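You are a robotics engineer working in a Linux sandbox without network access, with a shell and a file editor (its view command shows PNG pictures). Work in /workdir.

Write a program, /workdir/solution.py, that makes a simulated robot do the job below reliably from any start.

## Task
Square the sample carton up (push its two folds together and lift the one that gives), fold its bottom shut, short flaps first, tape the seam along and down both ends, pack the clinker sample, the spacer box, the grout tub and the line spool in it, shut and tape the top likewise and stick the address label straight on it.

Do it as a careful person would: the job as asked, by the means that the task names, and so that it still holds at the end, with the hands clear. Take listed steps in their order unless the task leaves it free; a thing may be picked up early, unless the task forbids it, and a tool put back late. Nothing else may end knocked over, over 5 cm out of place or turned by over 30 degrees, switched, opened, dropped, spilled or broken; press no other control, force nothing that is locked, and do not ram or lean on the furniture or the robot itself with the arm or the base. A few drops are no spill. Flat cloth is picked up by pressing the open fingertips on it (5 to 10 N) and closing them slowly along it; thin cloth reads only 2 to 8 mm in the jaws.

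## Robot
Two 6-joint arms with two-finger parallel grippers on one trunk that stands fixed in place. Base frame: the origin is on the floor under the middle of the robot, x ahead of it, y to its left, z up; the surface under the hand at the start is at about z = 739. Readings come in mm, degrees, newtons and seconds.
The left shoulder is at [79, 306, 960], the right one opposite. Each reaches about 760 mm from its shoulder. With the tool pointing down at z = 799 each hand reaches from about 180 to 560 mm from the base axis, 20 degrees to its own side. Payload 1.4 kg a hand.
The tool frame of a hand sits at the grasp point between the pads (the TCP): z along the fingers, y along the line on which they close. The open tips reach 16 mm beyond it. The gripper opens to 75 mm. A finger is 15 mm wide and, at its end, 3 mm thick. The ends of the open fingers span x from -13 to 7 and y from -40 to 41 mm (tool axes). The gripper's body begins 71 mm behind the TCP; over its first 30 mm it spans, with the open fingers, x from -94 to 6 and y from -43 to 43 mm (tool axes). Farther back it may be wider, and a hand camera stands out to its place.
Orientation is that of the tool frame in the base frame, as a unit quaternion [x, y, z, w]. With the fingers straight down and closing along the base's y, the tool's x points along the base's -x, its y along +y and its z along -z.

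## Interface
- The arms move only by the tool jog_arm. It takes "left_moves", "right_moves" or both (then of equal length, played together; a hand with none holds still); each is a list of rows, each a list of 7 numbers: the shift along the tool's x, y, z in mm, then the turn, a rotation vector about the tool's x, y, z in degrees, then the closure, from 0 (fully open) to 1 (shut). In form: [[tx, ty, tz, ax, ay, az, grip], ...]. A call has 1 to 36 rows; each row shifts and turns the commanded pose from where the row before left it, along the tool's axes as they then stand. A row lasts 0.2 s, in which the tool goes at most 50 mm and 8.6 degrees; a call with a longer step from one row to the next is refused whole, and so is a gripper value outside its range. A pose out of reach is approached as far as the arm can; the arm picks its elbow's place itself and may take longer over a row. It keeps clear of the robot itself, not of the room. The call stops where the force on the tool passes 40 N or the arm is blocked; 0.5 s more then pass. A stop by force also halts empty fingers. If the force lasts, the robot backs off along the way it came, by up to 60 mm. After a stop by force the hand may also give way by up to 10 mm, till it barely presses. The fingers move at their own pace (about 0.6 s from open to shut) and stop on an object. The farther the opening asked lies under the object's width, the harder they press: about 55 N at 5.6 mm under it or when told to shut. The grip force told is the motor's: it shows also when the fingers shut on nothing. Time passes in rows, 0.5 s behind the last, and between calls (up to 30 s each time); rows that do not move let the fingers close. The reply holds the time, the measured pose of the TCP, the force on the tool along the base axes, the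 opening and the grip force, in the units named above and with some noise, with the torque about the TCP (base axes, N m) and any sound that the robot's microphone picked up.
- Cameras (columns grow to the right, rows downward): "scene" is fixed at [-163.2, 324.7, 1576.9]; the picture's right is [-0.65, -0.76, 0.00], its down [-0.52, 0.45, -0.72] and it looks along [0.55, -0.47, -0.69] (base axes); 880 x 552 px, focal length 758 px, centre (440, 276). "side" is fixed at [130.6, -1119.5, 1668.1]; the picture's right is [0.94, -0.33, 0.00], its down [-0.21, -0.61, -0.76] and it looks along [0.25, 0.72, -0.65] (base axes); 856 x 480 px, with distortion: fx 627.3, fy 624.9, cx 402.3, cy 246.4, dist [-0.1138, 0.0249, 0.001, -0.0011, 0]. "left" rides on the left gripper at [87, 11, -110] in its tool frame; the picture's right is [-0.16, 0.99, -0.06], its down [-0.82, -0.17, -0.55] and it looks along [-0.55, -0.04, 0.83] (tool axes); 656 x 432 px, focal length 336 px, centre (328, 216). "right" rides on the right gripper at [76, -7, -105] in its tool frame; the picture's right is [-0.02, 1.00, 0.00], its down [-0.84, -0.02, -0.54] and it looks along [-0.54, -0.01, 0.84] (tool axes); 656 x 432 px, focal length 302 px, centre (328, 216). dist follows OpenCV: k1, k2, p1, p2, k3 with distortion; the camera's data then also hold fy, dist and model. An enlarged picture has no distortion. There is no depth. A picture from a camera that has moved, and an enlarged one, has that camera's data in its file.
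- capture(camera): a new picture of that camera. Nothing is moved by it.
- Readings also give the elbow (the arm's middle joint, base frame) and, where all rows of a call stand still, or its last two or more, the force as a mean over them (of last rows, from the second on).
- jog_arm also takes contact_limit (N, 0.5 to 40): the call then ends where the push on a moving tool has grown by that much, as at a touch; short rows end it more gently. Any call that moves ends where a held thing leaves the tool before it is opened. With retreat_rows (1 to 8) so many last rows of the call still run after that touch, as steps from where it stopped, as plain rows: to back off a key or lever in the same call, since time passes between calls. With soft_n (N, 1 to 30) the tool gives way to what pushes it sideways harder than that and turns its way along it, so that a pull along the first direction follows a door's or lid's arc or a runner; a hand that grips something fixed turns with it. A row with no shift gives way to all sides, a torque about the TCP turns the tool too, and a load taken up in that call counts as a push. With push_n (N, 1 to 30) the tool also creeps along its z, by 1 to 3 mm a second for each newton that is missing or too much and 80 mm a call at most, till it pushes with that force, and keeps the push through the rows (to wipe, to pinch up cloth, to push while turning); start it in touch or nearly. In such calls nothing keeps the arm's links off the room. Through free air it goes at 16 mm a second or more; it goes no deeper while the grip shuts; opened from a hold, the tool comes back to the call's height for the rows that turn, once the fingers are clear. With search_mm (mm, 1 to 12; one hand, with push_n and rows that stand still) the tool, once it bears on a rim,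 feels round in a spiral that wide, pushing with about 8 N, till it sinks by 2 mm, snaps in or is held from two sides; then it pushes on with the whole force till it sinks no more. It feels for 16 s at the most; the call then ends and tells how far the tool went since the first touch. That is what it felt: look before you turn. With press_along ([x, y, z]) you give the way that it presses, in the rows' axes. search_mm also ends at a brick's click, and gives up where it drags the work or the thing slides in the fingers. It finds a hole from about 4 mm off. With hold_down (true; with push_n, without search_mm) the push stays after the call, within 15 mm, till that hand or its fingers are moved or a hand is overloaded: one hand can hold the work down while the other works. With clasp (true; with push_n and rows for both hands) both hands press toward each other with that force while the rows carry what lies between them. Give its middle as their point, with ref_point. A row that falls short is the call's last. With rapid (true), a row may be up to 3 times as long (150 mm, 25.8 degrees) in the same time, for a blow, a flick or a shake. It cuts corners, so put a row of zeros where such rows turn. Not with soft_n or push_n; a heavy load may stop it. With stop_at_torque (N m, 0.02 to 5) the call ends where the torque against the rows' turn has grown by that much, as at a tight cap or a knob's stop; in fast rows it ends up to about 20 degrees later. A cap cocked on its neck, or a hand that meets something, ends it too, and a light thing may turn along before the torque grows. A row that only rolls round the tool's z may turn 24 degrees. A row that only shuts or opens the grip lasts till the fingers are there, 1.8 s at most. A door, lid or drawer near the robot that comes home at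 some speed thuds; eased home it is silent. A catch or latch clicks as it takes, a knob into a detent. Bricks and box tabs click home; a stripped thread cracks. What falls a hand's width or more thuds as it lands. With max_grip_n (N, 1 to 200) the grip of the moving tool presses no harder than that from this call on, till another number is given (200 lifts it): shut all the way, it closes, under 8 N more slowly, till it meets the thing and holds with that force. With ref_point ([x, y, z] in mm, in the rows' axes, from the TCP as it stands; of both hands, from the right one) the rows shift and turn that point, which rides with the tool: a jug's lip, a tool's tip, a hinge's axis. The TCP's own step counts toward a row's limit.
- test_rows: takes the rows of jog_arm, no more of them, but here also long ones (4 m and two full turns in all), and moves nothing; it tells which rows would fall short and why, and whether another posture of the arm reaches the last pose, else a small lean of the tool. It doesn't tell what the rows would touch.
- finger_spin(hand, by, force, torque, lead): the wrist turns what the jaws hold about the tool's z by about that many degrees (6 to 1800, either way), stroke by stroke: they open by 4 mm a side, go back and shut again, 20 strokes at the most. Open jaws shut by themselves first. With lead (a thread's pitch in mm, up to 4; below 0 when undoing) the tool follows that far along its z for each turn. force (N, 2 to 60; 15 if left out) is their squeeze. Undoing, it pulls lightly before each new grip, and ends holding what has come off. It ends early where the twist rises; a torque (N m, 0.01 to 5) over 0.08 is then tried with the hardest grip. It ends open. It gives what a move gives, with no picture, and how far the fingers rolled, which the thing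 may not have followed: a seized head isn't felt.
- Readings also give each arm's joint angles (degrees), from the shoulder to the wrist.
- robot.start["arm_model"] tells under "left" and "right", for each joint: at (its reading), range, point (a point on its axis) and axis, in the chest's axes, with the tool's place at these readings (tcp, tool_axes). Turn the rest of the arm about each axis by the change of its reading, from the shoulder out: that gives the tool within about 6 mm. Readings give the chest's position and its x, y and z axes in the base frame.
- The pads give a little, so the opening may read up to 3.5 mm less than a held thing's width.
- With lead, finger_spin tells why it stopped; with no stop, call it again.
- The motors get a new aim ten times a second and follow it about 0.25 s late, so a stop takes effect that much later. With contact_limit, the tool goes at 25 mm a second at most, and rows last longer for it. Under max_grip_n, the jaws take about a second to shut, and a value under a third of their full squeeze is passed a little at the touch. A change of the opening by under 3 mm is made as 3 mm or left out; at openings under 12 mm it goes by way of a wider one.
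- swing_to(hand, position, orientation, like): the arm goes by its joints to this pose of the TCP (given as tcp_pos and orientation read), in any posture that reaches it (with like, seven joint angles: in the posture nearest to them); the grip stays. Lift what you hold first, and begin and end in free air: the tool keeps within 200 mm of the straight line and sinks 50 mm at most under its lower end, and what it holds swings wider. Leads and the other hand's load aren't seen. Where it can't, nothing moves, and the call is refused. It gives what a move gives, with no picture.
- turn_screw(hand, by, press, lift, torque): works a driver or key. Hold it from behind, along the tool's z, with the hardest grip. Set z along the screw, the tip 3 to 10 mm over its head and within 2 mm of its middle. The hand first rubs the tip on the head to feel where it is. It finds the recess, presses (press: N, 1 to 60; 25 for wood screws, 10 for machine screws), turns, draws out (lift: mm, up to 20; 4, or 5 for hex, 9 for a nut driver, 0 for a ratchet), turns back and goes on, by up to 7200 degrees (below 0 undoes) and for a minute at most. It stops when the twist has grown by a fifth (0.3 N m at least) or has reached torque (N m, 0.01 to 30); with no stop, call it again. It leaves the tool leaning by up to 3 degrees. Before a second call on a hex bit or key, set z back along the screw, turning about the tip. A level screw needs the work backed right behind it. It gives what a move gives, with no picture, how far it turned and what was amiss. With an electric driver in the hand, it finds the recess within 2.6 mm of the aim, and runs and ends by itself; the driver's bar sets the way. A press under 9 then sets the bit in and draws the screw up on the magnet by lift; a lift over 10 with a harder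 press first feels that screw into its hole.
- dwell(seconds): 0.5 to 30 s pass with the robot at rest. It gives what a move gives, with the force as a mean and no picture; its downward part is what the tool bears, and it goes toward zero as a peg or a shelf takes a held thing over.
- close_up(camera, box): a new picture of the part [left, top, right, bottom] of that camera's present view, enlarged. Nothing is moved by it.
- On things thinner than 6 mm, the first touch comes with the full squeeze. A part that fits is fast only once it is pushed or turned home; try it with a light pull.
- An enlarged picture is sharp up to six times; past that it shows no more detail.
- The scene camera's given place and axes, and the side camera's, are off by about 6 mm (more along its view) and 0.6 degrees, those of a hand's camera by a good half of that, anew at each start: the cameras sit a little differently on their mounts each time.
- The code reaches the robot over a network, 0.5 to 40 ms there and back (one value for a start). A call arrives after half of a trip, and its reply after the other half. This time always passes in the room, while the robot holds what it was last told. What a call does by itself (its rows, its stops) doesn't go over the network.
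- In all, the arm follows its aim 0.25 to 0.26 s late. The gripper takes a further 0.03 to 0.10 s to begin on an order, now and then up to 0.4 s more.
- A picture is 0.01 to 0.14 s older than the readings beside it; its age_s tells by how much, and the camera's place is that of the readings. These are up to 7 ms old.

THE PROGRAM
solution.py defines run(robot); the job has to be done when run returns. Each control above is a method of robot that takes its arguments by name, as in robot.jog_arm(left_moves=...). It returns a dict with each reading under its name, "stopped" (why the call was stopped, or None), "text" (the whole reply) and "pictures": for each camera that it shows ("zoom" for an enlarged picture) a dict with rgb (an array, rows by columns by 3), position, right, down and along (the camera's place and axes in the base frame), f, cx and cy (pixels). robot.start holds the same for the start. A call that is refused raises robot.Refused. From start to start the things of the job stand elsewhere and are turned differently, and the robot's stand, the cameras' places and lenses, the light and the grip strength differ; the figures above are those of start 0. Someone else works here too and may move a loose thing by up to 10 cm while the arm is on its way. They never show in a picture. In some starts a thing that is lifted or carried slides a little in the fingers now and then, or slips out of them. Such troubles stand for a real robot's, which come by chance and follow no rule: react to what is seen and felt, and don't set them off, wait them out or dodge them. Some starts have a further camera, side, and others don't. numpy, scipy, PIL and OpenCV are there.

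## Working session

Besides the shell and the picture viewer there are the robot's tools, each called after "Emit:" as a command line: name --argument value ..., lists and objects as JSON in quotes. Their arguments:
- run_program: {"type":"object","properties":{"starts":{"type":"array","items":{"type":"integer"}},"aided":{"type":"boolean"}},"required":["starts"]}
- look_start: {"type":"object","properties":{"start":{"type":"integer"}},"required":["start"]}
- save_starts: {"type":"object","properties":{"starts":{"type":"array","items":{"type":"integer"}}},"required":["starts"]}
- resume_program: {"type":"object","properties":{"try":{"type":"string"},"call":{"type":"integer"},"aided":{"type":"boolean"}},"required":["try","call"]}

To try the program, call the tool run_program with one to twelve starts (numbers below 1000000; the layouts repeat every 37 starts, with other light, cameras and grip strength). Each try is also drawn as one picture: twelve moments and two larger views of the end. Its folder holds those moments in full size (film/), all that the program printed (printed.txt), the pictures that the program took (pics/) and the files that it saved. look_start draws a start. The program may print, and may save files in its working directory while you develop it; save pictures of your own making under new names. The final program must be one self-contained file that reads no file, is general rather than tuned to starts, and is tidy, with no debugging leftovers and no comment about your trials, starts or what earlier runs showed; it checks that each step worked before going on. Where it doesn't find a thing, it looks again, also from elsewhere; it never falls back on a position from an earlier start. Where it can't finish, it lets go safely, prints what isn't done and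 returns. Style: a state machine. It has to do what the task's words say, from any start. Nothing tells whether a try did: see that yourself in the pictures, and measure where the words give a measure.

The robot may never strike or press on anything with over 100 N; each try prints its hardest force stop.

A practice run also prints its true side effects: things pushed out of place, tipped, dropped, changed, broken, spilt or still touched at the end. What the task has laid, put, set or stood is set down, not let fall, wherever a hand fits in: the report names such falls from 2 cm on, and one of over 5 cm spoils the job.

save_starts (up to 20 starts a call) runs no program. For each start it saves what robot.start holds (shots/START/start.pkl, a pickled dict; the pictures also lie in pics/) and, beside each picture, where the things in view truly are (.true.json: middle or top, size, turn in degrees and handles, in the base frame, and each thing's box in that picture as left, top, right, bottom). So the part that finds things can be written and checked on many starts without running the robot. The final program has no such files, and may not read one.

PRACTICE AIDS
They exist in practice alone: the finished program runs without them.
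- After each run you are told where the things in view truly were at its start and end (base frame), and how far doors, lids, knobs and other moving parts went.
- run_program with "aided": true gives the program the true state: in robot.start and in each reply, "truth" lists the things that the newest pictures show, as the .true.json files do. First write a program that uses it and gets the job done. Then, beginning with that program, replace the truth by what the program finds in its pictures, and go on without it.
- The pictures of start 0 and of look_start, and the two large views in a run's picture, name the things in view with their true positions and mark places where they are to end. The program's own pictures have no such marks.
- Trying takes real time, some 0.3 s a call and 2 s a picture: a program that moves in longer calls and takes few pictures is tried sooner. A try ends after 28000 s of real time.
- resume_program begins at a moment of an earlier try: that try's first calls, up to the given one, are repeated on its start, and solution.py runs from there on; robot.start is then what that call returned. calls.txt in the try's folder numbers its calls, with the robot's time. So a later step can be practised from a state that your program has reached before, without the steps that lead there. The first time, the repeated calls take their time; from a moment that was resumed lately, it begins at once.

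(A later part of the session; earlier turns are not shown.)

```bash
cd /workdir && ls runs | tail -5 && grep -E 'DROP|Trouble|LAY_GUN|Not done|packed|find tape' runs/098_*/log.txt | cut -c1-220
```

```text
097_start251
097_start252
098_start246
098_start248
098_start250
runs/098_start246/log.txt:  151 find tape gun (590 -661 -19) q0.62 err (0 0 0)
runs/098_start246/log.txt:  184 find tape gun (501 -632 21) q0.58 err (0 0 0)
runs/098_start246/log.txt:  192 find tape gun (501 -632 21) q0.61 err (0 0 0)
runs/098_start246/log.txt:DROP 0 none none (501 -632 21 0)
runs/098_start246/log.txt:Trouble in trying to drop 1: the right hand cannot reach [ 427. -683.  156.]
runs/098_start246/log.txt:  247 find tape gun (502 -633 21) q0.60 err (0 0 0)
runs/098_start246/log.txt:DROP 1 none none (502 -633 21 0)
runs/098_start246/log.txt:Trouble in trying to drop 2: the right hand cannot reach [ 427. -683.  156.]
runs/098_start246/log.txt:  312 find tape gun (502 -633 21) q0.64 err (0 0 0)
runs/098_start246/log.txt:DROP 2 none none (502 -633 21 0)
runs/098_start246/log.txt:Trouble in trying to drop 3: the right hand cannot reach [ 427. -683.  156.]
runs/098_start246/log.txt:  373 find tape gun (504 -635 21) q0.61 err (0 0 0)
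runs/098_start246/log.txt:DROP 3 none none (504 -635 21 0)
runs/098_start246/log.txt:Trouble in trying to drop 4: the right hand cannot reach [ 427. -684.  154.]
runs/098_start246/log.txt:  430 find tape gun (504 -637 20) q0.63 err (0 0 0)
runs/098_start246/log.txt:DROP 4 0 -110 (504 -637 20 0)
runs/098_start246/log.txt:  467 find tape gun (509 -643 -86) q0.68 err (0 0 0)
runs/098_start246/log.txt:  497 find tape gun (508 -643 -86) q0.65 err (0 0 0)
runs/098_start246/log.txt:  524 find tape gun (486 -646 23) q0.58 err (0 0 0)
runs/098_start246/log.txt:  535 find tape gun (486 -645 23) q0.56 err (0 0 0)
runs/098_start246/log.txt:  568 find tape gun (590 -664 -19) q0.63 err (0 0 0)
runs/098_start246/log.txt:The carton is packed, taped and labelled.
runs/098_start248/log.txt:  153 find tape gun (482 -462 10) q0.60 err (0 0 0)
runs/098_start248/log.txt:  180 find tape gun (482 -494 29) q0.58 err (0 0 0)
runs/098_start248/log.txt:  190 find tape gun (482 -494 29) q0.51 err (0 0 0)
runs/098_start248/log.txt:DROP 0 none none (482 -494 29 0)
runs/098_start248/log.txt:  219 find tape gun (497 -501 27) q0.64 err (0 0 0)
runs/098_start248/log.txt:  250 find tape gun (496 -502 26) q0.48 err (0 0 0)
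runs/098_start248/log.txt:Trouble in trying to drop 2: the right hand did not get the tape gun
runs/098_start248/log.txt:  308 find tape gun (491 -501 57) q0.67 err (0 0 0)
runs/098_start248/log.txt:DROP 2 none none (491 -501 57 0)
runs/098_start248/log.txt:Trouble in trying to drop 3: the right hand cannot reach [ 464. -586.  159.]
runs/098_start248/log.txt:  375 find tape gun (491 -503 56) q0.66 err (0 0 0)
runs/098_start248/log.txt:  410 find tape gun (493 -502 47) q0.61 err (0 0 0)
runs/098_start248/log.txt:  422 find tape gun (493 -502 47) q0.35 err (0 0 0)
runs/098_start248/log.txt:  428 find tape gun (493 -502 47) q0.66 err (0 0 0)
runs/098_start248/log.txt:DROP 3 none none (493 -502 47 0)
runs/098_start248/log.txt:Trouble in trying to drop 4: the right hand cannot reach [ 447. -591.  227.]
runs/098_start248/log.txt:  495 find tape gun (504 -505 46) q0.62 err (0 0 0)
runs/098_start248/log.txt:  501 find tape gun (504 -505 46) q0.62 err (0 0 0)
runs/098_start248/log.txt:DROP 4 none none (504 -505 46 0)
runs/098_start248/log.txt:Trouble in trying to drop 5: the right hand cannot reach [ 456. -593.  227.]
runs/098_start248/log.txt:  568 find tape gun (540 -550 40) q0.65 err (0 0 0)
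runs/098_start248/log.txt:Trouble in trying to put the tape gun back: no hand can get at the tape gun
runs/098_start248/log.txt:Trouble in trying to put the tape gun back: no hand can get at the tape gun
runs/098_start248/log.txt:Trouble in trying to put the tape gun back: no hand can get at the tape gun
runs/098_start248/log.txt:Trouble in trying to put the tape gun back: no hand can get at the tape gun
runs/098_start248/log.txt:Trouble in trying to put the tape gun back: no hand can get at the tape gun
runs/098_start248/log.txt:Trouble in trying to put the tape gun back: no hand can get at the tape gun
runs/098_start248/log.txt:Trouble in trying to put the tape gun back: no hand can get at the tape gun
runs/098_start248/log.txt:Not done: put the tape gun back
runs/098_start250/log.txt:  148 find tape gun (528 -618 16) q0.69 err (0 0 0)
runs/098_start250/log.txt:DROP 0 none none (528 -618 16 0)
runs/098_start250/log.txt:Trouble in trying to drop 1: the right hand cannot reach [ 447. -661.  155.]
runs/098_start250/log.txt:  207 find tape gun (529 -621 16) q0.72 err (0 0 0)
runs/098_start250/log.txt:DROP 1 none none (529 -621 16 0)
runs/098_start250/log.txt:Trouble in trying to drop 2: the right hand cannot reach [ 446. -662.  150.]
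runs/098_start250/log.txt:  272 find tape gun (530 -626 16) q0.73 err (0 0 0)
runs/098_start250/log.txt:DROP 2 none none (530 -626 16 0)
runs/098_start250/log.txt:Trouble in trying to drop 3: the right hand cannot reach [ 454. -675.  161.]
runs/098_start250/log.txt:  333 find tape gun (529 -628 15) q0.69 err (0 0 0)
runs/098_start250/log.txt:DROP 3 none none (529 -628 15 0)
runs/098_start250/log.txt:Trouble in trying to drop 4: the right hand cannot reach [ 453. -677.  161.]
runs/098_start250/log.txt:  395 find tape gun (530 -631 15) q0.62 err (0 0 0)
runs/098_start250/log.txt:  422 find tape gun (500 -601 25) q0.59 err (0 0 0)
runs/098_start250/log.txt:  432 find tape gun (500 -601 24) q0.67 err (0 0 0)
runs/098_start250/log.txt:DROP 4 0 -110 (500 -601 24 0)
runs/098_start250/log.txt:  463 find tape gun (486 -607 -88) q0.61 err (0 0 0)
runs/098_start250/log.txt:  493 find tape gun (485 -607 -88) q0.63 err (0 0 0)
runs/098_start250/log.txt:  522 find tape gun (527 -620 15) q0.58 err (0 0 0)
runs/098_start250/log.txt:The carton is packed, taped and labelled.
```

```bash
cd /workdir && wc -l src/*.py && cat tools/mk.sh tools/final.py exp/drop.py exp/job.py
```

```text
   136 src/a_base.py
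   204 src/b_arm.py
    63 src/c_view.py
   294 src/d_rig.py
   135 src/e_calib.py
   156 src/f_find.py
   119 src/g_things.py
   220 src/h_poses.py
   221 src/i_scene.py
   207 src/j_porter.py
   129 src/j_squaring.py
   694 src/k_job.py
  2578 total
#!/bin/bash
# usage: [STOP=state] mk.sh : builds solution.py from src/*.py + dev logging
cd /workdir; (cat src/*.py exp/dev.py exp/job.py "$@"; [ -n "$STOP" ] && echo "STOP='$STOP'"; echo "run=guarded(run)") > solution.py; python3 -m py_compile solution.py && echo built
# builds the clean program: final.py [target]  (default solution.py)
import glob,re,sys
text=''.join(open(f).read() for f in sorted(glob.glob('/workdir/src/*.py')))
dev=re.compile(r"^\s*(probe\(self|seen_(slip|label|push)\(|print\('  |self\.quality = )")
text=''.join(l for l in text.splitlines(True) if not dev.match(l))
text+='\n\ndef run(robot):\n    Job(robot).run()\n'
compile(text,'solution.py','exec')
open(sys.argv[1] if sys.argv[1:] else '/workdir/solution.py','w').write(text); print(len(text.splitlines()),'lines')

# dev: let the gun fall in various ways and see it recovered
DROPS=[]
def _dec(self,old=Job.decide):
    if self.scene.places[GUN][3]: return self.lay_gun
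    return self.ready_gun if self.to_do[0].startswith('drop') else self.tidy
Job.decide=_dec
def _sv(self,old=Job.survey):
    self.to_do[1:]=['drop %d'%k for k in range(6)]+['put the tape gun back']; out=old(self); self.scene.rig.things[CARTON]=self.scene.carton.blocks(); return out
Job.survey=_sv
def drop(self):
    k=int(self.to_do[0][-1]); del self.to_do[0]
    if k==5: return self.tidy
    R=self.right; t=self.porter.take(self.porter.approach(GUN, lambda: self.porter.plan(GUN, [R], Site([self.scene.places[GUN]]), [WORKING_GRIP])))
    p=self.scene.places[GUN]; roll,yaws=[(90,(0,-20,20,-40)),(0,(60,45,30)),(30,(-70,-50,-30)),(90,(40,20,0)),(0,(120,90,-110,-90))][k]
    for yaw in yaws:
        T=placed(p[0],p[1],p[2]+yaw,70 if roll==90 else 90)@pose(axes=rot(roll*X))@pose(-29*Z)@t.grip
        if R.margin([T,shifted(T,70*Z)],self.rig.obstacles('backdrop'))>0: break
    else: T=R.aim.tool; roll=yaw='none'
    print('DROP',k,roll,yaw,I(p)); R.travel(shifted(T,70*Z)); R.move(T,step=10); R.grip(60,hold=3); R.move(T@pose(-60*Z),shifted(T@pose(-60*Z),70*Z),step=10); R.grip(0,hold=3)
    return self.recover
Job.fold_short=drop

# ---- dev logging
STOP=None; STRICT=False; GAUGE=[np.eye(4)]; LAST={}; NPIC=[0]
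def oracle(T):
    P={k[14:]:v for k,v in T.items() if k.startswith('sample carton ')}
    th=[P[k]['now'] if k!='back wall' else 180-P[k]['now'] for k in P if k.endswith('wall')]
    th=th[0] if th else LAST.get('th',90); LAST['th']=th
    d=vec(sin(th),-cos(th),0); n=vec(cos(th),sin(th),0)
    W={'left':(110*Y+2*n,-n),'right':(-110*Y-2*n,n),'front':(-80*d-2*X,X),'back':(80*d+2*X,-X)}
    m,w=[],[]
    if 'sample carton' in T: m+=[W['front'][0]]; w+=[T['sample carton']['centre']]
    for k,v in P.items():
        k=k.split()
        if k[0]=='inside': continue
        c,inw=W[k[0]]
        if k[1]=='wall': m+=[c,c+60*Z]; w+=[v['centre'],np.array(v['centre'])+60*np.array(v['axis'])]
        else:
            e=Z if k[1]=='bottom' else -Z; pv=c+e*(46.5 if k[0] in SIDES else 50.5); f=v['now']
            m+=[pv,pv+40*(e*cos(f)+inw*sin(f)),pv+60*np.cross(e,inw)]; w+=[v['pivot'],v['centre'],np.array(v['pivot'])+60*np.array(v['axis'])]
    if len(m)<3: return None,th,{}
    m,w=np.array(m),np.array(w,float); A=Rotation.align_vectors(w-w.mean(0),m-m.mean(0))[0].as_matrix()
    return GAUGE[0]@pose(w.mean(0)-A@m.mean(0),A),th,{k[:-5]:v['now'] for k,v in P.items() if k.endswith('flap')}
def true_place(n):
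    t=TRUTH.get({'tape gun':'red tape gun','spare roll':'spare tape roll','label feeder':'address label'}.get(n,n))
    if t is None: return np.zeros(3)
    p=vec(*t['centre']); yaw=t['yaw']
    if n=='tape gun': p=np.array(t['handles'][0])+rot(yaw*Z)@vec(128,24,0)
    if n in('sample carton','label feeder'): yaw+=90
    return vec(*apply(GAUGE[0],p)[:2],yaw+heading(GAUGE[0][:3,0]))
def fresh(job):
    for k in [k for k in TRUTH if k.startswith('sample carton')]: del TRUTH[k]
def true_carton(job):
    B,th,F=oracle(TRUTH)
    if B is None: return None,'unseen'
    c=job.scene.carton; names=[w+' bottom' for w in ('left','right','front','back')]
    if c.sealed: B=B@pose(axes=rot(180*Y)); names=[w+' top' for w in ('left','right','back','front')]
    D=inverse(c.frame)@B
    return B,f"d{I(D[:3,3])}{I(turn_of(D))} W{th:.0f} F "+' '.join('%.0f'%F[n] if n in F else '?' for n in names)
def probe(job,tag,pic=False):
    if OFFLINE or not TRUTH: return
    rig=job.rig; fresh(job); v=rig.close_ups(job.scene.carton.frame[:3,3],230) if pic else rig.see('scene'); B,s=true_carton(job)
    if pic: shot(tag,[cv2.resize(w.rgb,(400,400*w.rgb.shape[0]//w.rgb.shape[1])) for w in v][:1])
    c=job.scene.carton.frame if B is None else B
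    H=[f"{h.side[0].upper()}{I(apply(inverse(c)@h.tool,TIP))}f{I(h.force@c[:3,:3])}w{h.width:.1f}" for h in rig.hands if norm(h.tool[:3,3]-c[:3,3])<290]
    if job.porter.under_way and job.porter.under_way.name==GUN:
        G=inverse(c)@rig.right.tool@inverse(shifted(LAST.get('grip',WORKING_GRIP),-29*Z)); H=H[:1]+['roller'+I(apply(G,ROLLER)),'lean %.0f'%atan2(-G[1,0],-G[2,0]),'f'+I(rig.right.force@c[:3,:3])]
    if s==LAST.get('s'): s=''
    else: LAST['s']=s
    print(' ',rig.robot._n,tag,s,*H,rig.heard[LAST.get('h',0):]); LAST['h']=len(rig.heard)
def shot(tag,ims):
    NPIC[0]+=1; sheet(ims,'p%02d_%s.png'%(NPIC[0],tag),len(ims))
def wrap_method(cls,name):
    def deco(f):
        old=getattr(cls,name); new=functools.wraps(old)(lambda *a,**k:f(old,*a,**k)); setattr(cls,name,new)
    return deco
@wrap_method(Scene,'track')
def _(old,self,*a,**k):
    fresh(JOB); ok=old(self,*a,**k); c=self.carton
    print(' ',self.rig.robot._n,'track',I(c.place),'W%.0f'%c.corner,I(c.flaps),'q%.2f'%self.quality,'| true',true_carton(JOB)[1] if TRUTH else '')
    shot('track',[overlay(v,c.blocks(),260) for v in self.views]); save('p%02d'%NPIC[0],dict(views=self.views,carton=c,truth=dict(TRUTH),gauge=GAUGE[0],things=self.rig.things))
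    return ok
@wrap_method(Scene,'find')
def _(old,self,name,views,*a):
    first=name not in self.places; was=self.places.get(name); ok=old(self,name,views,*a)
    if (not first or not ok) and not(len(a)>1 and (not ok or norm(self.places[name][:2]-was[:2])<9)):
        e=self.places[name][:3]-true_place(name) if TRUTH and ok else np.zeros(3); e[2]=wrap(e[2],180)*(len(KINDS[name].yaws)>1)
        print(' ',self.rig.robot._n,'find',name,I(self.places.get(name,[])[:3]),'q%.2f'%self.quality,'err',I(e))
        if not ok or norm(e)>5: NPIC[0]+=1; save('f%02d'%NPIC[0],dict(views=views,name=name,places=self.places,edge=self.edge,things=self.rig.things,truth=dict(TRUTH),gauge=GAUGE[0]))
    return ok
@wrap_method(Porter,'put')
def _(old,self,t,*a):
    old(self,t,*a)
    if t.site.floor and TRUTH and not OFFLINE:
        TRUTH.pop(t.name,0); self.rig.see(t.hand.side); u=TRUTH.get(t.name); c=self.scene.carton
        print('  put',t.name,'m%d'%t.margin,u and I(apply(inverse(c.frame)@GAUGE[0],u['centre']))+' yaw %d'%wrap(u['yaw']-c.place[2]+90,180))
class Halt(Exception): pass
def staged(name):
    @wrap_method(Job,name)
    def _(old,self):
        if name==STOP or (name+'2'==STOP and self.scene.carton.sealed): raise Halt
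        print(self.rig.robot._n,name.upper())
        try: out=old(self)
        except Trouble as t:
            import traceback; print('  at','>'.join(f.name for f in traceback.extract_tb(t.__traceback__) if f.name not in('run','_','<lambda>','move','<genexpr>')))
            if OFFLINE or STRICT: print(t); raise Halt(t)
            if self.scene.carton: probe(self,'trouble',True)
            raise
        if name=='survey' and TRUTH and not OFFLINE:
            N=[n for n in (*LOADS,CARTON,FEEDER,'spare roll') if n in self.scene.places and (n!='spare roll' or 'spare tape roll' in TRUTH)]
            a=np.array([[*true_place(n)[:2],0] for n in N]); b=np.array([[*self.scene.places[n][:2],0] for n in N]); a0,b0=a-a.mean(0),b-b.mean(0)
            A=rot(atan2(np.cross(a0,b0)[:,2].sum(),(a0*b0).sum())*Z); GAUGE[0]=pose(b.mean(0)-A@a.mean(0)-TRUTH['spacer box']['foot_top_z'][0]*Z,A)
            print('  gauge',I(b.mean(0)-a.mean(0)),'%.1f'%heading(A[:,0]),'resid %.1f'%np.abs(a0@A.T-b0).max(),'W',self.work_place,list(self.rig.fixed))
        return out
for _n in 'check_tape true_up spread recover realign hold_shut survey clear draw square stand ready_gun fold_short fold_long tape lay_gun tip_over pack peel_label stick_label tidy'.split():
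    if hasattr(Job,_n): staged(_n)
def run(robot):
    global JOB
    JOB=Job(robot)
    try: JOB.run()
    except Halt as h:
        if OFFLINE and h.args: raise h.args[0]

_tr=[None]
@wrap_method(Rig,'jog')
def _(old,self,rows,options):
    try: return old(self,rows,options)
    finally:
        if not OFFLINE:
            if _tr[0] is None: _tr[0]=open('trace.txt','w')
            f=sys._getframe(); N=[]
            while f: N+=[f.f_code.co_name]*(f.f_code.co_name not in('_','<lambda>','run','move','<module>')); f=f.f_back
            s=''; T={t['name']:t for t in self.last}; c=JOB.scene.carton; B=np.eye(4)
            if c is not None:
                B=c.frame
                if any(k.startswith('sample carton') for k in T):
                    fresh(JOB); TRUTH.update(T); s=true_carton(JOB)[1]
            H=[f"{h.side[0].upper()}{I(apply(inverse(B)@h.tool,TIP))}e{I((h.tool-p[-1][1].tool)[:3,3]@B[:3,:3])}f{I(h.force@B[:3,:3])}w{h.width:.1f}" for h,p in rows.items()]
            builtins.print(self.robot._n-1,'<'.join(N[:2]),*H,s,self.heard[LAST.get('t',0):],'|',*[I(h.joints)+I(h.model.solve(p[-1][0])[0]) for h,p in rows.items()],file=_tr[0],flush=True); LAST['t']=len(self.heard)
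def seen_slip(porter,name,slip,q,views,blocks,hand,grip):
    t=TRUTH.get({'tape gun':'red tape gun'}.get(name,name)); s=''; LAST['grip']=grip@pose(slip[:3],rot(slip[3:]))
    if t: s=I(apply(grip@inverse(hand.tool)@GAUGE[0],t['centre']))+''.join(I(apply(grip@inverse(hand.tool)@GAUGE[0],h)) for h in t.get('handles',[]))
    print('  slip',name,I(slip),'q%.2f'%q,'true centre',s); shot('slip',[overlay(v,blocks,260) for v in views])
@wrap_method(Scene,'tape_shows')
def _(old,self):
    if OFFLINE: return True,True
    if sys._getframe(2).f_code.co_name=='read_flaps': return old(self)
    f=lambda c:'-' if c is None else str(min(9,int(c*40)))
    print('  tape',*(''.join(f(self.contrast((0,y,z),45*X,np.sign(y)*Y)) for z in range(45,-20,-5)) for y in (END+3,-END-3)),old(self)); return old(self)

def seen_label(scene,expected,miss,q,blocks):
    t=TRUTH.get('address label'); s=t and I(apply(inverse(expected)@GAUGE[0],t['centre']))+' yaw %d tilt %s'%(wrap(t['yaw']+heading(GAUGE[0][:3,0])-scene.carton.place[2],180),t.get('tilt'))
    print('  label',I(miss),'q%.2f'%q,'true',s); shot('label',[overlay(v,blocks,260) for v in scene.views])
def seen_push(job,excess):
    if OFFLINE or not TRUTH or not STOP: return
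    fresh(job); job.rig.see('scene'); builtins.print('  push f%.0f W%.1f x%.0f'%(norm(job.right.force[:2]),oracle(TRUTH)[1],excess),file=_tr[0],flush=True)
```

```bash
cd /workdir && tools/mk.sh && cp -r src old/src_098 && (nohup python3 -u tools/dry.py > tmp/dry.txt 2>&1 &) ; cat src/k_job.py | sed -n 1,360p
```

```text
built


# ---------------------------------------------------------------- the job

WORK_PLACES = ((470, -225, 33), (485, -200, 35), (445, -250, 30))
HAND_OVER = vec(340, 20)
SLOTS = {"grout tub": (-12, -74), "line spool": (40, 72), "clinker sample": (-26, 22), "spacer box": (38, -8)}
STEPS = ("find the things", "square the carton up", "shut and tape the bottom", *(f"pack the {name}" for name in SLOTS),
         "shut and tape the top", "stick the label on", "put the tape gun back")


def swept(frame, xs, ys):
    """Balls that cover a rectangle on the bench."""
    x, y = (np.linspace(low + 20, high - 20, int(high - low) // 30) for low, high in (xs, ys))
    return carried(frame, np.array([(*point, 20, 20) for point in itertools.product(x, y)]))


def work_space(place):
    """The part of the bench that the carton and the hands need at a work place."""
    return np.vstack([swept(placed(*place), (-115, 120), (-150, 150)), swept(placed(*place), (-85, 0), (-230, -150)),
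                      swept(placed(*place), (-40, 40), (140, 200))])


class Job:
    """The state machine: each state is a method that does and checks one step and returns the next state."""

    def __init__(self, robot):
        self.rig = Rig(robot)
        self.left, self.right = self.rig.hands
        self.scene = Scene(self.rig)
        self.porter = Porter(self.rig, self.scene)
        self.work_place = self.gun_home = self.squaring = self.fork = self.twist = None
        self.to_do, self.rivals, self.pushes = list(STEPS), [], itertools.cycle(PUSHES)
        self.history, self.flaps_apart, self.strip = [], False, None

    def run(self):
        state = self.survey
        while self.to_do and self.count(self.recover) < 7 and self.count(state) < 30:
            self.history.append((self.to_do[0], state))
            try:
                state = state()
            except Trouble as trouble:
                print(f"Trouble in trying to {self.to_do[0]}: {trouble}")
                state = self.recover
        for move in (self.let_go, *(functools.partial(hand.travel, REST[hand.side]) for hand in self.rig.hands)):
            with contextlib.suppress(Trouble):
                move()
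        print("Not done: " + "; ".join(self.to_do) if self.to_do else "The carton is packed, taped and labelled.")

    def count(self, state, recent=0):
        """How often a state has been entered for the present step, at all or among some recent states."""
        return self.history[-recent:].count((self.to_do[0], state))

    def step_done(self):
        del self.to_do[0]
        return self.decide

    def decide(self):
        """Choose the state that suits the carton and the next step."""
        carton, step = self.scene.carton, self.to_do[0]
        if self.scene.places[GUN][3]:
            return self.lay_gun
        if step == "square the carton up":
            return self.clear if carton.corner < 42 else self.step_done()
        if carton.lying:
            return self.stand
        if self.strip:
            return self.check_tape
        if carton.corner < 76 and not carton.sealed and carton.flaps.max() < 20:
            return self.true_up
        if step.startswith(("shut", "pack")) and self.astray():
            return self.realign
        if step.startswith("pack") and not carton.sealed:
            return self.tip_over
        if carton.flaps[:2].min() < 10 and not self.flaps_apart:
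            return self.spread
        if step.startswith("shut"):
            return self.ready_gun
        if step == "stick the label on":
            return self.stick_label if len(self.left.load) else self.peel_label
        return self.pack if step.startswith("pack") else self.tidy

    def recover(self):
        """Free the hands and see how things stand; an item that keeps making trouble has to wait for the others."""
        self.let_go()
        if self.to_do[0] == "find the things":
            return self.survey
        carton = self.inspect(shift=14, turn=6, corner=8 * (not self.scene.carton.sealed), flaps=3, rivals=self.rivals)
        self.rivals = []
        if carton.corner < 8:
            self.scene.note(CARTON, carton.place)
            self.find_flat_carton()
        if self.to_do[0].startswith("shut") and not carton.lying and not self.strip:
            self.scene.read_flaps()
        if self.to_do[0].startswith("pack") and self.count(self.recover) % 2 == 0:
            self.to_do.sort(key=lambda step, stuck=self.to_do[0]: (not step.startswith("pack"), step == stuck))
        return self.decide

    # ---- shared moves

    def let_go(self):
        for hand in self.rig.hands[::-1]:
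            hand.back_off()
        if self.porter.under_way:
            self.porter.break_off()

    def astray(self):
        """Whether the carton is too far off the work place; with its long flaps down, only once that may have made trouble."""
        carton = self.scene.carton
        miss = carton.place - self.work_place
        matters = carton.flaps[2:].min() < 45 or self.count(self.recover) > 0
        return matters and max(norm(miss[:2]) / 9, abs(miss[2]) / 2) > 1 + 0.3 * self.count(self.realign, 8)

    def watch(self, hand):
        """Stand by, looking at the carton."""
        post = self.scene.viewpoint(hand, self.scene.carton.frame[:3, 3], *((420, 50) if hand is self.right else (540, 0)))
        hand.travel(post, None if len(hand.load) else 75)

    def inspect(self, **doubts):
        for hand in self.rig.hands:
            self.watch(hand)
        self.right.move(self.right.aim)
        return self.follow(**doubts)

    def follow(self, **doubts):
        if not self.scene.track(**doubts):
            raise Trouble("the carton is not as expected")
        return self.scene.carton

    def find_flat_carton(self):
        for hand in self.rig.hands:
            self.watch(hand)
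        return self.scene.locate(CARTON, self.right)

    def park(self, name, keep_out, suits=None):
        """Bring an item to the free place nearest to where both hands reach, of those that suit."""
        upright, grips = Carton(*self.work_place, False, False).blocks(), handling(name, self.scene.places[name]).grips

        def stays_in_reach(place):
            return any(self.porter.pick_up(hand, name, grip, place, upright)[2] > 3 for grip in grips[::2] for hand in self.rig.hands)

        spots = sorted(itertools.product(range(240, 600, 15), range(-160, 440, 15)), key=lambda spot: norm(spot - HAND_OVER))
        places = ((*spot, yaw) for spot in spots for yaw in KINDS[name].yaws[::3])
        goals = list(itertools.islice(filter(suits or stays_in_reach, self.porter.free_places(name, places, keep_out)), 0, 24, 3))
        if not goals:
            raise Trouble(f"there is no room to set the {name} aside")
        hand = self.porter.bring(name, self.rig.hands, Site(goals))
        self.scene.locate(name, hand)
        hand.travel(REST[hand.side])

    def shift_gun(self, places):
        goals = list(itertools.islice(places, 30))
        if not goals:
            raise Trouble("there is no room for the tape gun")
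        self.scene.locate(GUN, self.porter.bring(GUN, [self.right], Site(goals)))

    # ---- states

    def survey(self):
        views = self.scene.survey()
        for name in KINDS:
            self.scene.find(name, views)
        for name in (CARTON, GUN, FEEDER, *LOADS):
            if name not in self.rig.things:
                self.scene.locate(name, self.right if name in (CARTON, GUN) else self.left)
        self.scene.review((CARTON, GUN, *LOADS))
        self.gun_home = self.scene.places[GUN][:3]

        def merit(place):
            space = work_space(place)
            footing = apply(inverse(self.scene.edge) @ placed(*place), (-84, END, 0))[0]
            crowd = sum(block_clearance(space, self.rig.things[name]) < 0 for name in (*LOADS, GUN))
            return min(footing + 10, block_clearance(space, self.rig.things[FEEDER]), 20) - 3 * crowd

        self.work_place = max(WORK_PLACES, key=merit)
        return self.step_done()

    def in_the_way(self, space):
        return [name for name in (*LOADS, GUN) if name in self.rig.things and block_clearance(space, self.rig.things[name]) < 5]

    def plan_squaring(self):
        """The plan for the nearest place at which the carton can be opened with the fewest things set aside."""
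        here, going = self.scene.carton.place, self.in_the_way(work_space(self.work_place))
        loose = [block for name in (*LOADS, GUN) if name not in going for block in self.rig.things[name]]
        places = sorted(itertools.product(range(425, 540, 20), range(-320, -40, 20), (here[2], *range(-20, 31, 10))),
                        key=lambda place: norm((place - here) * (1, 1, 2)))
        places, draws = [place for place in places if norm((place - here) * (1, 1, 2)) > 14], self.count(self.draw)

        def plans():
            for place in [here] * int(here[0] > 405) + places:
                footing = apply(inverse(self.scene.edge) @ placed(*place), [(-50, 110, 0), (-50, -270, 0)])[:, 0].min()
                plan = Squaring(self.rig, place, loose) if footing > (0 if place is here else 12) else None
                if plan and (plan.margin > max(2 - 2 * draws, -3) if place is here else plan.margin > 2 and plan.allows_drawing(here)):
                    yield plan

        return choose(itertools.islice(plans(), 15), lambda plan: -len(set(self.in_the_way(plan.space)) - set(going)),
                      "square the carton up", enough=-draws)

    def clear(self):
        """Set aside what lies where the hands or the carton have to go."""
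        self.squaring = self.plan_squaring()
        keep_out = np.vstack([work_space(self.work_place), self.squaring.space])
        crowd = sorted(self.in_the_way(keep_out), key=lambda name: -self.scene.places[name][1])
        if not crowd:
            return self.square if self.squaring.place is self.scene.carton.place else self.draw
        if crowd[0] == GUN:
            shifts = itertools.product(range(-150, 61, 15), range(-150, 1, 15), range(-30, 31, 15))
            self.shift_gun(self.porter.free_places(GUN, self.scene.places[GUN][:3] + sorted(shifts, key=norm), keep_out))
        else:
            self.park(crowd[0], keep_out)
        return self.clear

    def arrive(self, legs):
        """Bring hands (hand: legs) over the flat carton; tell whether it and the things round it still lie as they did."""
        for hand, way in legs.items():
            hand.travel(way["reach"][0], 0)
        moved = self.scene.carton.corner < 8 and self.scene.review((CARTON, GUN, *LOADS))
        if moved:
            self.find_flat_carton()
        return not moved

    def draw(self):
        """Draw the flat carton to the place where it is to be opened."""
        goal, legs = self.squaring.place, self.squaring.drawing(self.scene.carton.place)
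        if not legs or self.scene.carton.corner > 20:
            raise Trouble("there is no room to draw the carton")
        if not self.arrive(legs):
            return self.clear
        for hand, way in legs.items():
            hand.move(*way["reach"][1:], step=10)
        self.rig.move({hand: way["draw"] for hand, way in legs.items()}, step=9, hold=2)
        probe(self, 'drawn ' + ''.join(I((h.tool - h.aim.tool)[:3, 3]) for h in legs))
        self.rig.move({hand: way["leave"] for hand, way in legs.items()}, step=10)
        self.scene.note(CARTON, goal)
        self.find_flat_carton()
        print('  goal', I(goal))
        return self.clear

    def square(self):
        """Push the two folds together, lift the one that gives and lead it so far over that it springs back square."""
        plan, start, offsets = self.squaring, self.scene.carton.corner, []
        if not self.arrive({hand: plan.legs(hand) for hand in self.rig.hands}):
            return self.clear
        for hand in self.rig.hands:
            _, near, on_bench = plan.legs(hand)["reach"]
            hand.move(near, step=15)
            hand.settle()
            hand.move(on_bench.tool, on_bench, step=5, hold=2)
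            offsets.append((hand.tool - on_bench.tool)[2, 3] * Z)
        higher, harder = next(self.pushes) if start < 8 else (0, 0.6)
        near, stop = plan.legs(self.left, offsets[0])["aim"]
        self.left.move(near, step=5)
        self.left.settle()
        self.left.move(stop, hold=1)
        offsets = vec(*offsets) + (self.left.tool - stop.tool)[:3, 3] @ plan.folds[:3, 0] * X + [0 * Z, higher * Z]
        left, right = (plan.legs(hand, offset, harder, start) for hand, offset in zip(self.rig.hands, offsets))
        self.rivals = [plan.carton(corner) for corner in range(2, 93, 15)]
        self.right.move(*right["aim"], step=5)
        height = right["creep"][-1].tool[2, 3]
        for tolerance in np.linspace(0.7, 1.5, 8):
            right = plan.legs(self.right, offsets[1], harder, start)
            self.right.move(*right["creep"], step=5, hold=1)
            error = self.right.tool[2, 3] - height
            print('  creep %.1f' % error)
            if abs(error) < tolerance:
                break
            offsets[1] -= 0.7 * error * Z
        for stop, push in zip(left["open"], right["open"]):
            self.rig.move({self.left: [stop], self.right: [push]}, step=6)
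            excess = norm(apply(self.left.tool - self.right.tool, TIP)) - norm(apply(stop.tool - push.tool, TIP))
            seen_push(self, excess)
            if excess < -30:
                raise Trouble("a fingertip slid off its fold")
        probe(self, 'span %.1f' % excess)
        if excess > 5:
            self.rig.move({self.left: left["undo"], self.right: right["undo"]}, step=8)
            raise Trouble("neither fold gave")
        self.rig.move({self.left: left["rise"], self.right: right["rise"]}, step=9)
        self.scene.note_carton(plan.carton(90))
        if (self.right.aim.tool - self.right.tool)[2, 3] > 20:
            raise Trouble("a fingertip slid off its fold")
        self.left.move(*left["leave"], step=10)
        self.left.travel(REST["left"])
        self.right.move(*right["over"], step=9, hold=20)
        probe(self, 'over')
        self.right.move(*right["leave"], step=9)
        if self.inspect(shift=10, turn=3, corner=8, rivals=self.rivals[3:6]).corner < 42:
            raise Trouble("the carton did not open")
        self.rivals = []
        return self.step_done()

    def stand(self):
        """Pinch the upper flap of the lying carton and roll the carton upright at the work place."""
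        carton, space = self.scene.carton, work_space(self.work_place)
        self.scene.review(LOADS)
        for name in set(self.in_the_way(space)) - {GUN}:
            self.park(name, space)
        upright = Carton(*self.work_place, False, carton.sealed, carton.corner)
        self.rivals = [carton, upright]
        options = {self.right: ((20, 30, 40, 50), (0, 8, 16, 24), (0, 20, -20, 35, -35), (0, 40, -30), (0, 180)),
                   self.left: ((20, 30, 40), (0,), (45, 55), (55,), (0,))}
        ways = ((hand, raising(carton, upright, y, aside, roll, droop, lean))
                for hand in options for droop, lean, aside, y, roll in itertools.product(*options[hand]))

        def score(way):
            hand, path = way
            margin = hand.margin(path[:2], self.rig.obstacles("backdrop"), 75)
            return margin if margin < -3 else min(margin, hand.margin(path[2:], self.rig.obstacles("backdrop", CARTON), 50))

        hand, path = choose(ways, score, "stand the carton up", enough=10)
        hand.other.travel(REST[hand.other.side])
        hand.travel(path[0], 75)
        hand.move(path[1], step=10)
        hand.settle()
        hand.grip(0, 10, hold=5)
        probe(self, 'light')
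        hand.move(*path[2:5], step=10)
        self.pinch(hand, widest=15)
        hand.move(*path[5:-1], step=15, hold=2)
        hand.grip(50, hold=2)
        self.scene.note_carton(upright)
        hand.move(path[-1], step=12)
        self.flaps_apart = False
        self.inspect(shift=12, turn=5, corner=0 if carton.sealed else 10, flaps=4)
        self.rivals = []
        return self.decide

    def realign(self):
        """Bring the upright carton back to the work place."""
        carton = self.scene.carton
        goal = carton.moved(self.work_place)
        if carton.flaps[2:].min() < 45:
            self.tow(carton, goal)
        else:
            self.clasp(lambda hand: (shoving(hand, carton.frame, goal.frame, lean) for lean in (50, 65, 80, 35)), "shift the carton")
        self.scene.note_carton(goal)
        self.inspect(shift=10, turn=4, corner=0 if carton.sealed else 4, flaps=4)
        return self.decide

    def tow(self, carton, goal):
        """Draw the carton by one of its long flaps."""
        blocks = self.rig.obstacles("backdrop", CARTON)
        drag = 0.5 * sum(weight for name, (_, weight) in LOADS.items() if f"pack the {name}" not in self.to_do)
        grips = ((self.right, 0, 0), (self.right, 0, 20), (self.right, -20, 35), (self.left, 20, 60), (self.right, -80, 55))
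        ways = ((hand, towing(hand, carton.frame, goal.frame, drag, way, carton.flaps[k], *grip))
                for hand, *grip in grips for way, k in ((-1, FRONT), (1, BACK)) if carton.flaps[k] < 45)

        def score(way):
            hand, legs = way
            return min(hand.margin(whole(legs), blocks, 50), hand.margin(legs["reach"], carton.blocks()[:2], 50))

        hand, legs = choose(ways, score, "draw the carton to its place", 10)
        self.watch(hand.other)
        hand.reach(legs["reach"], 50)
        self.pinch(hand)
        hand.move(*legs["draw"], step=9, turn=4, hold=2)
        hand.grip(40, hold=2)
        hand.leave(legs["leave"])

    def clasp(self, ways, purpose):
```

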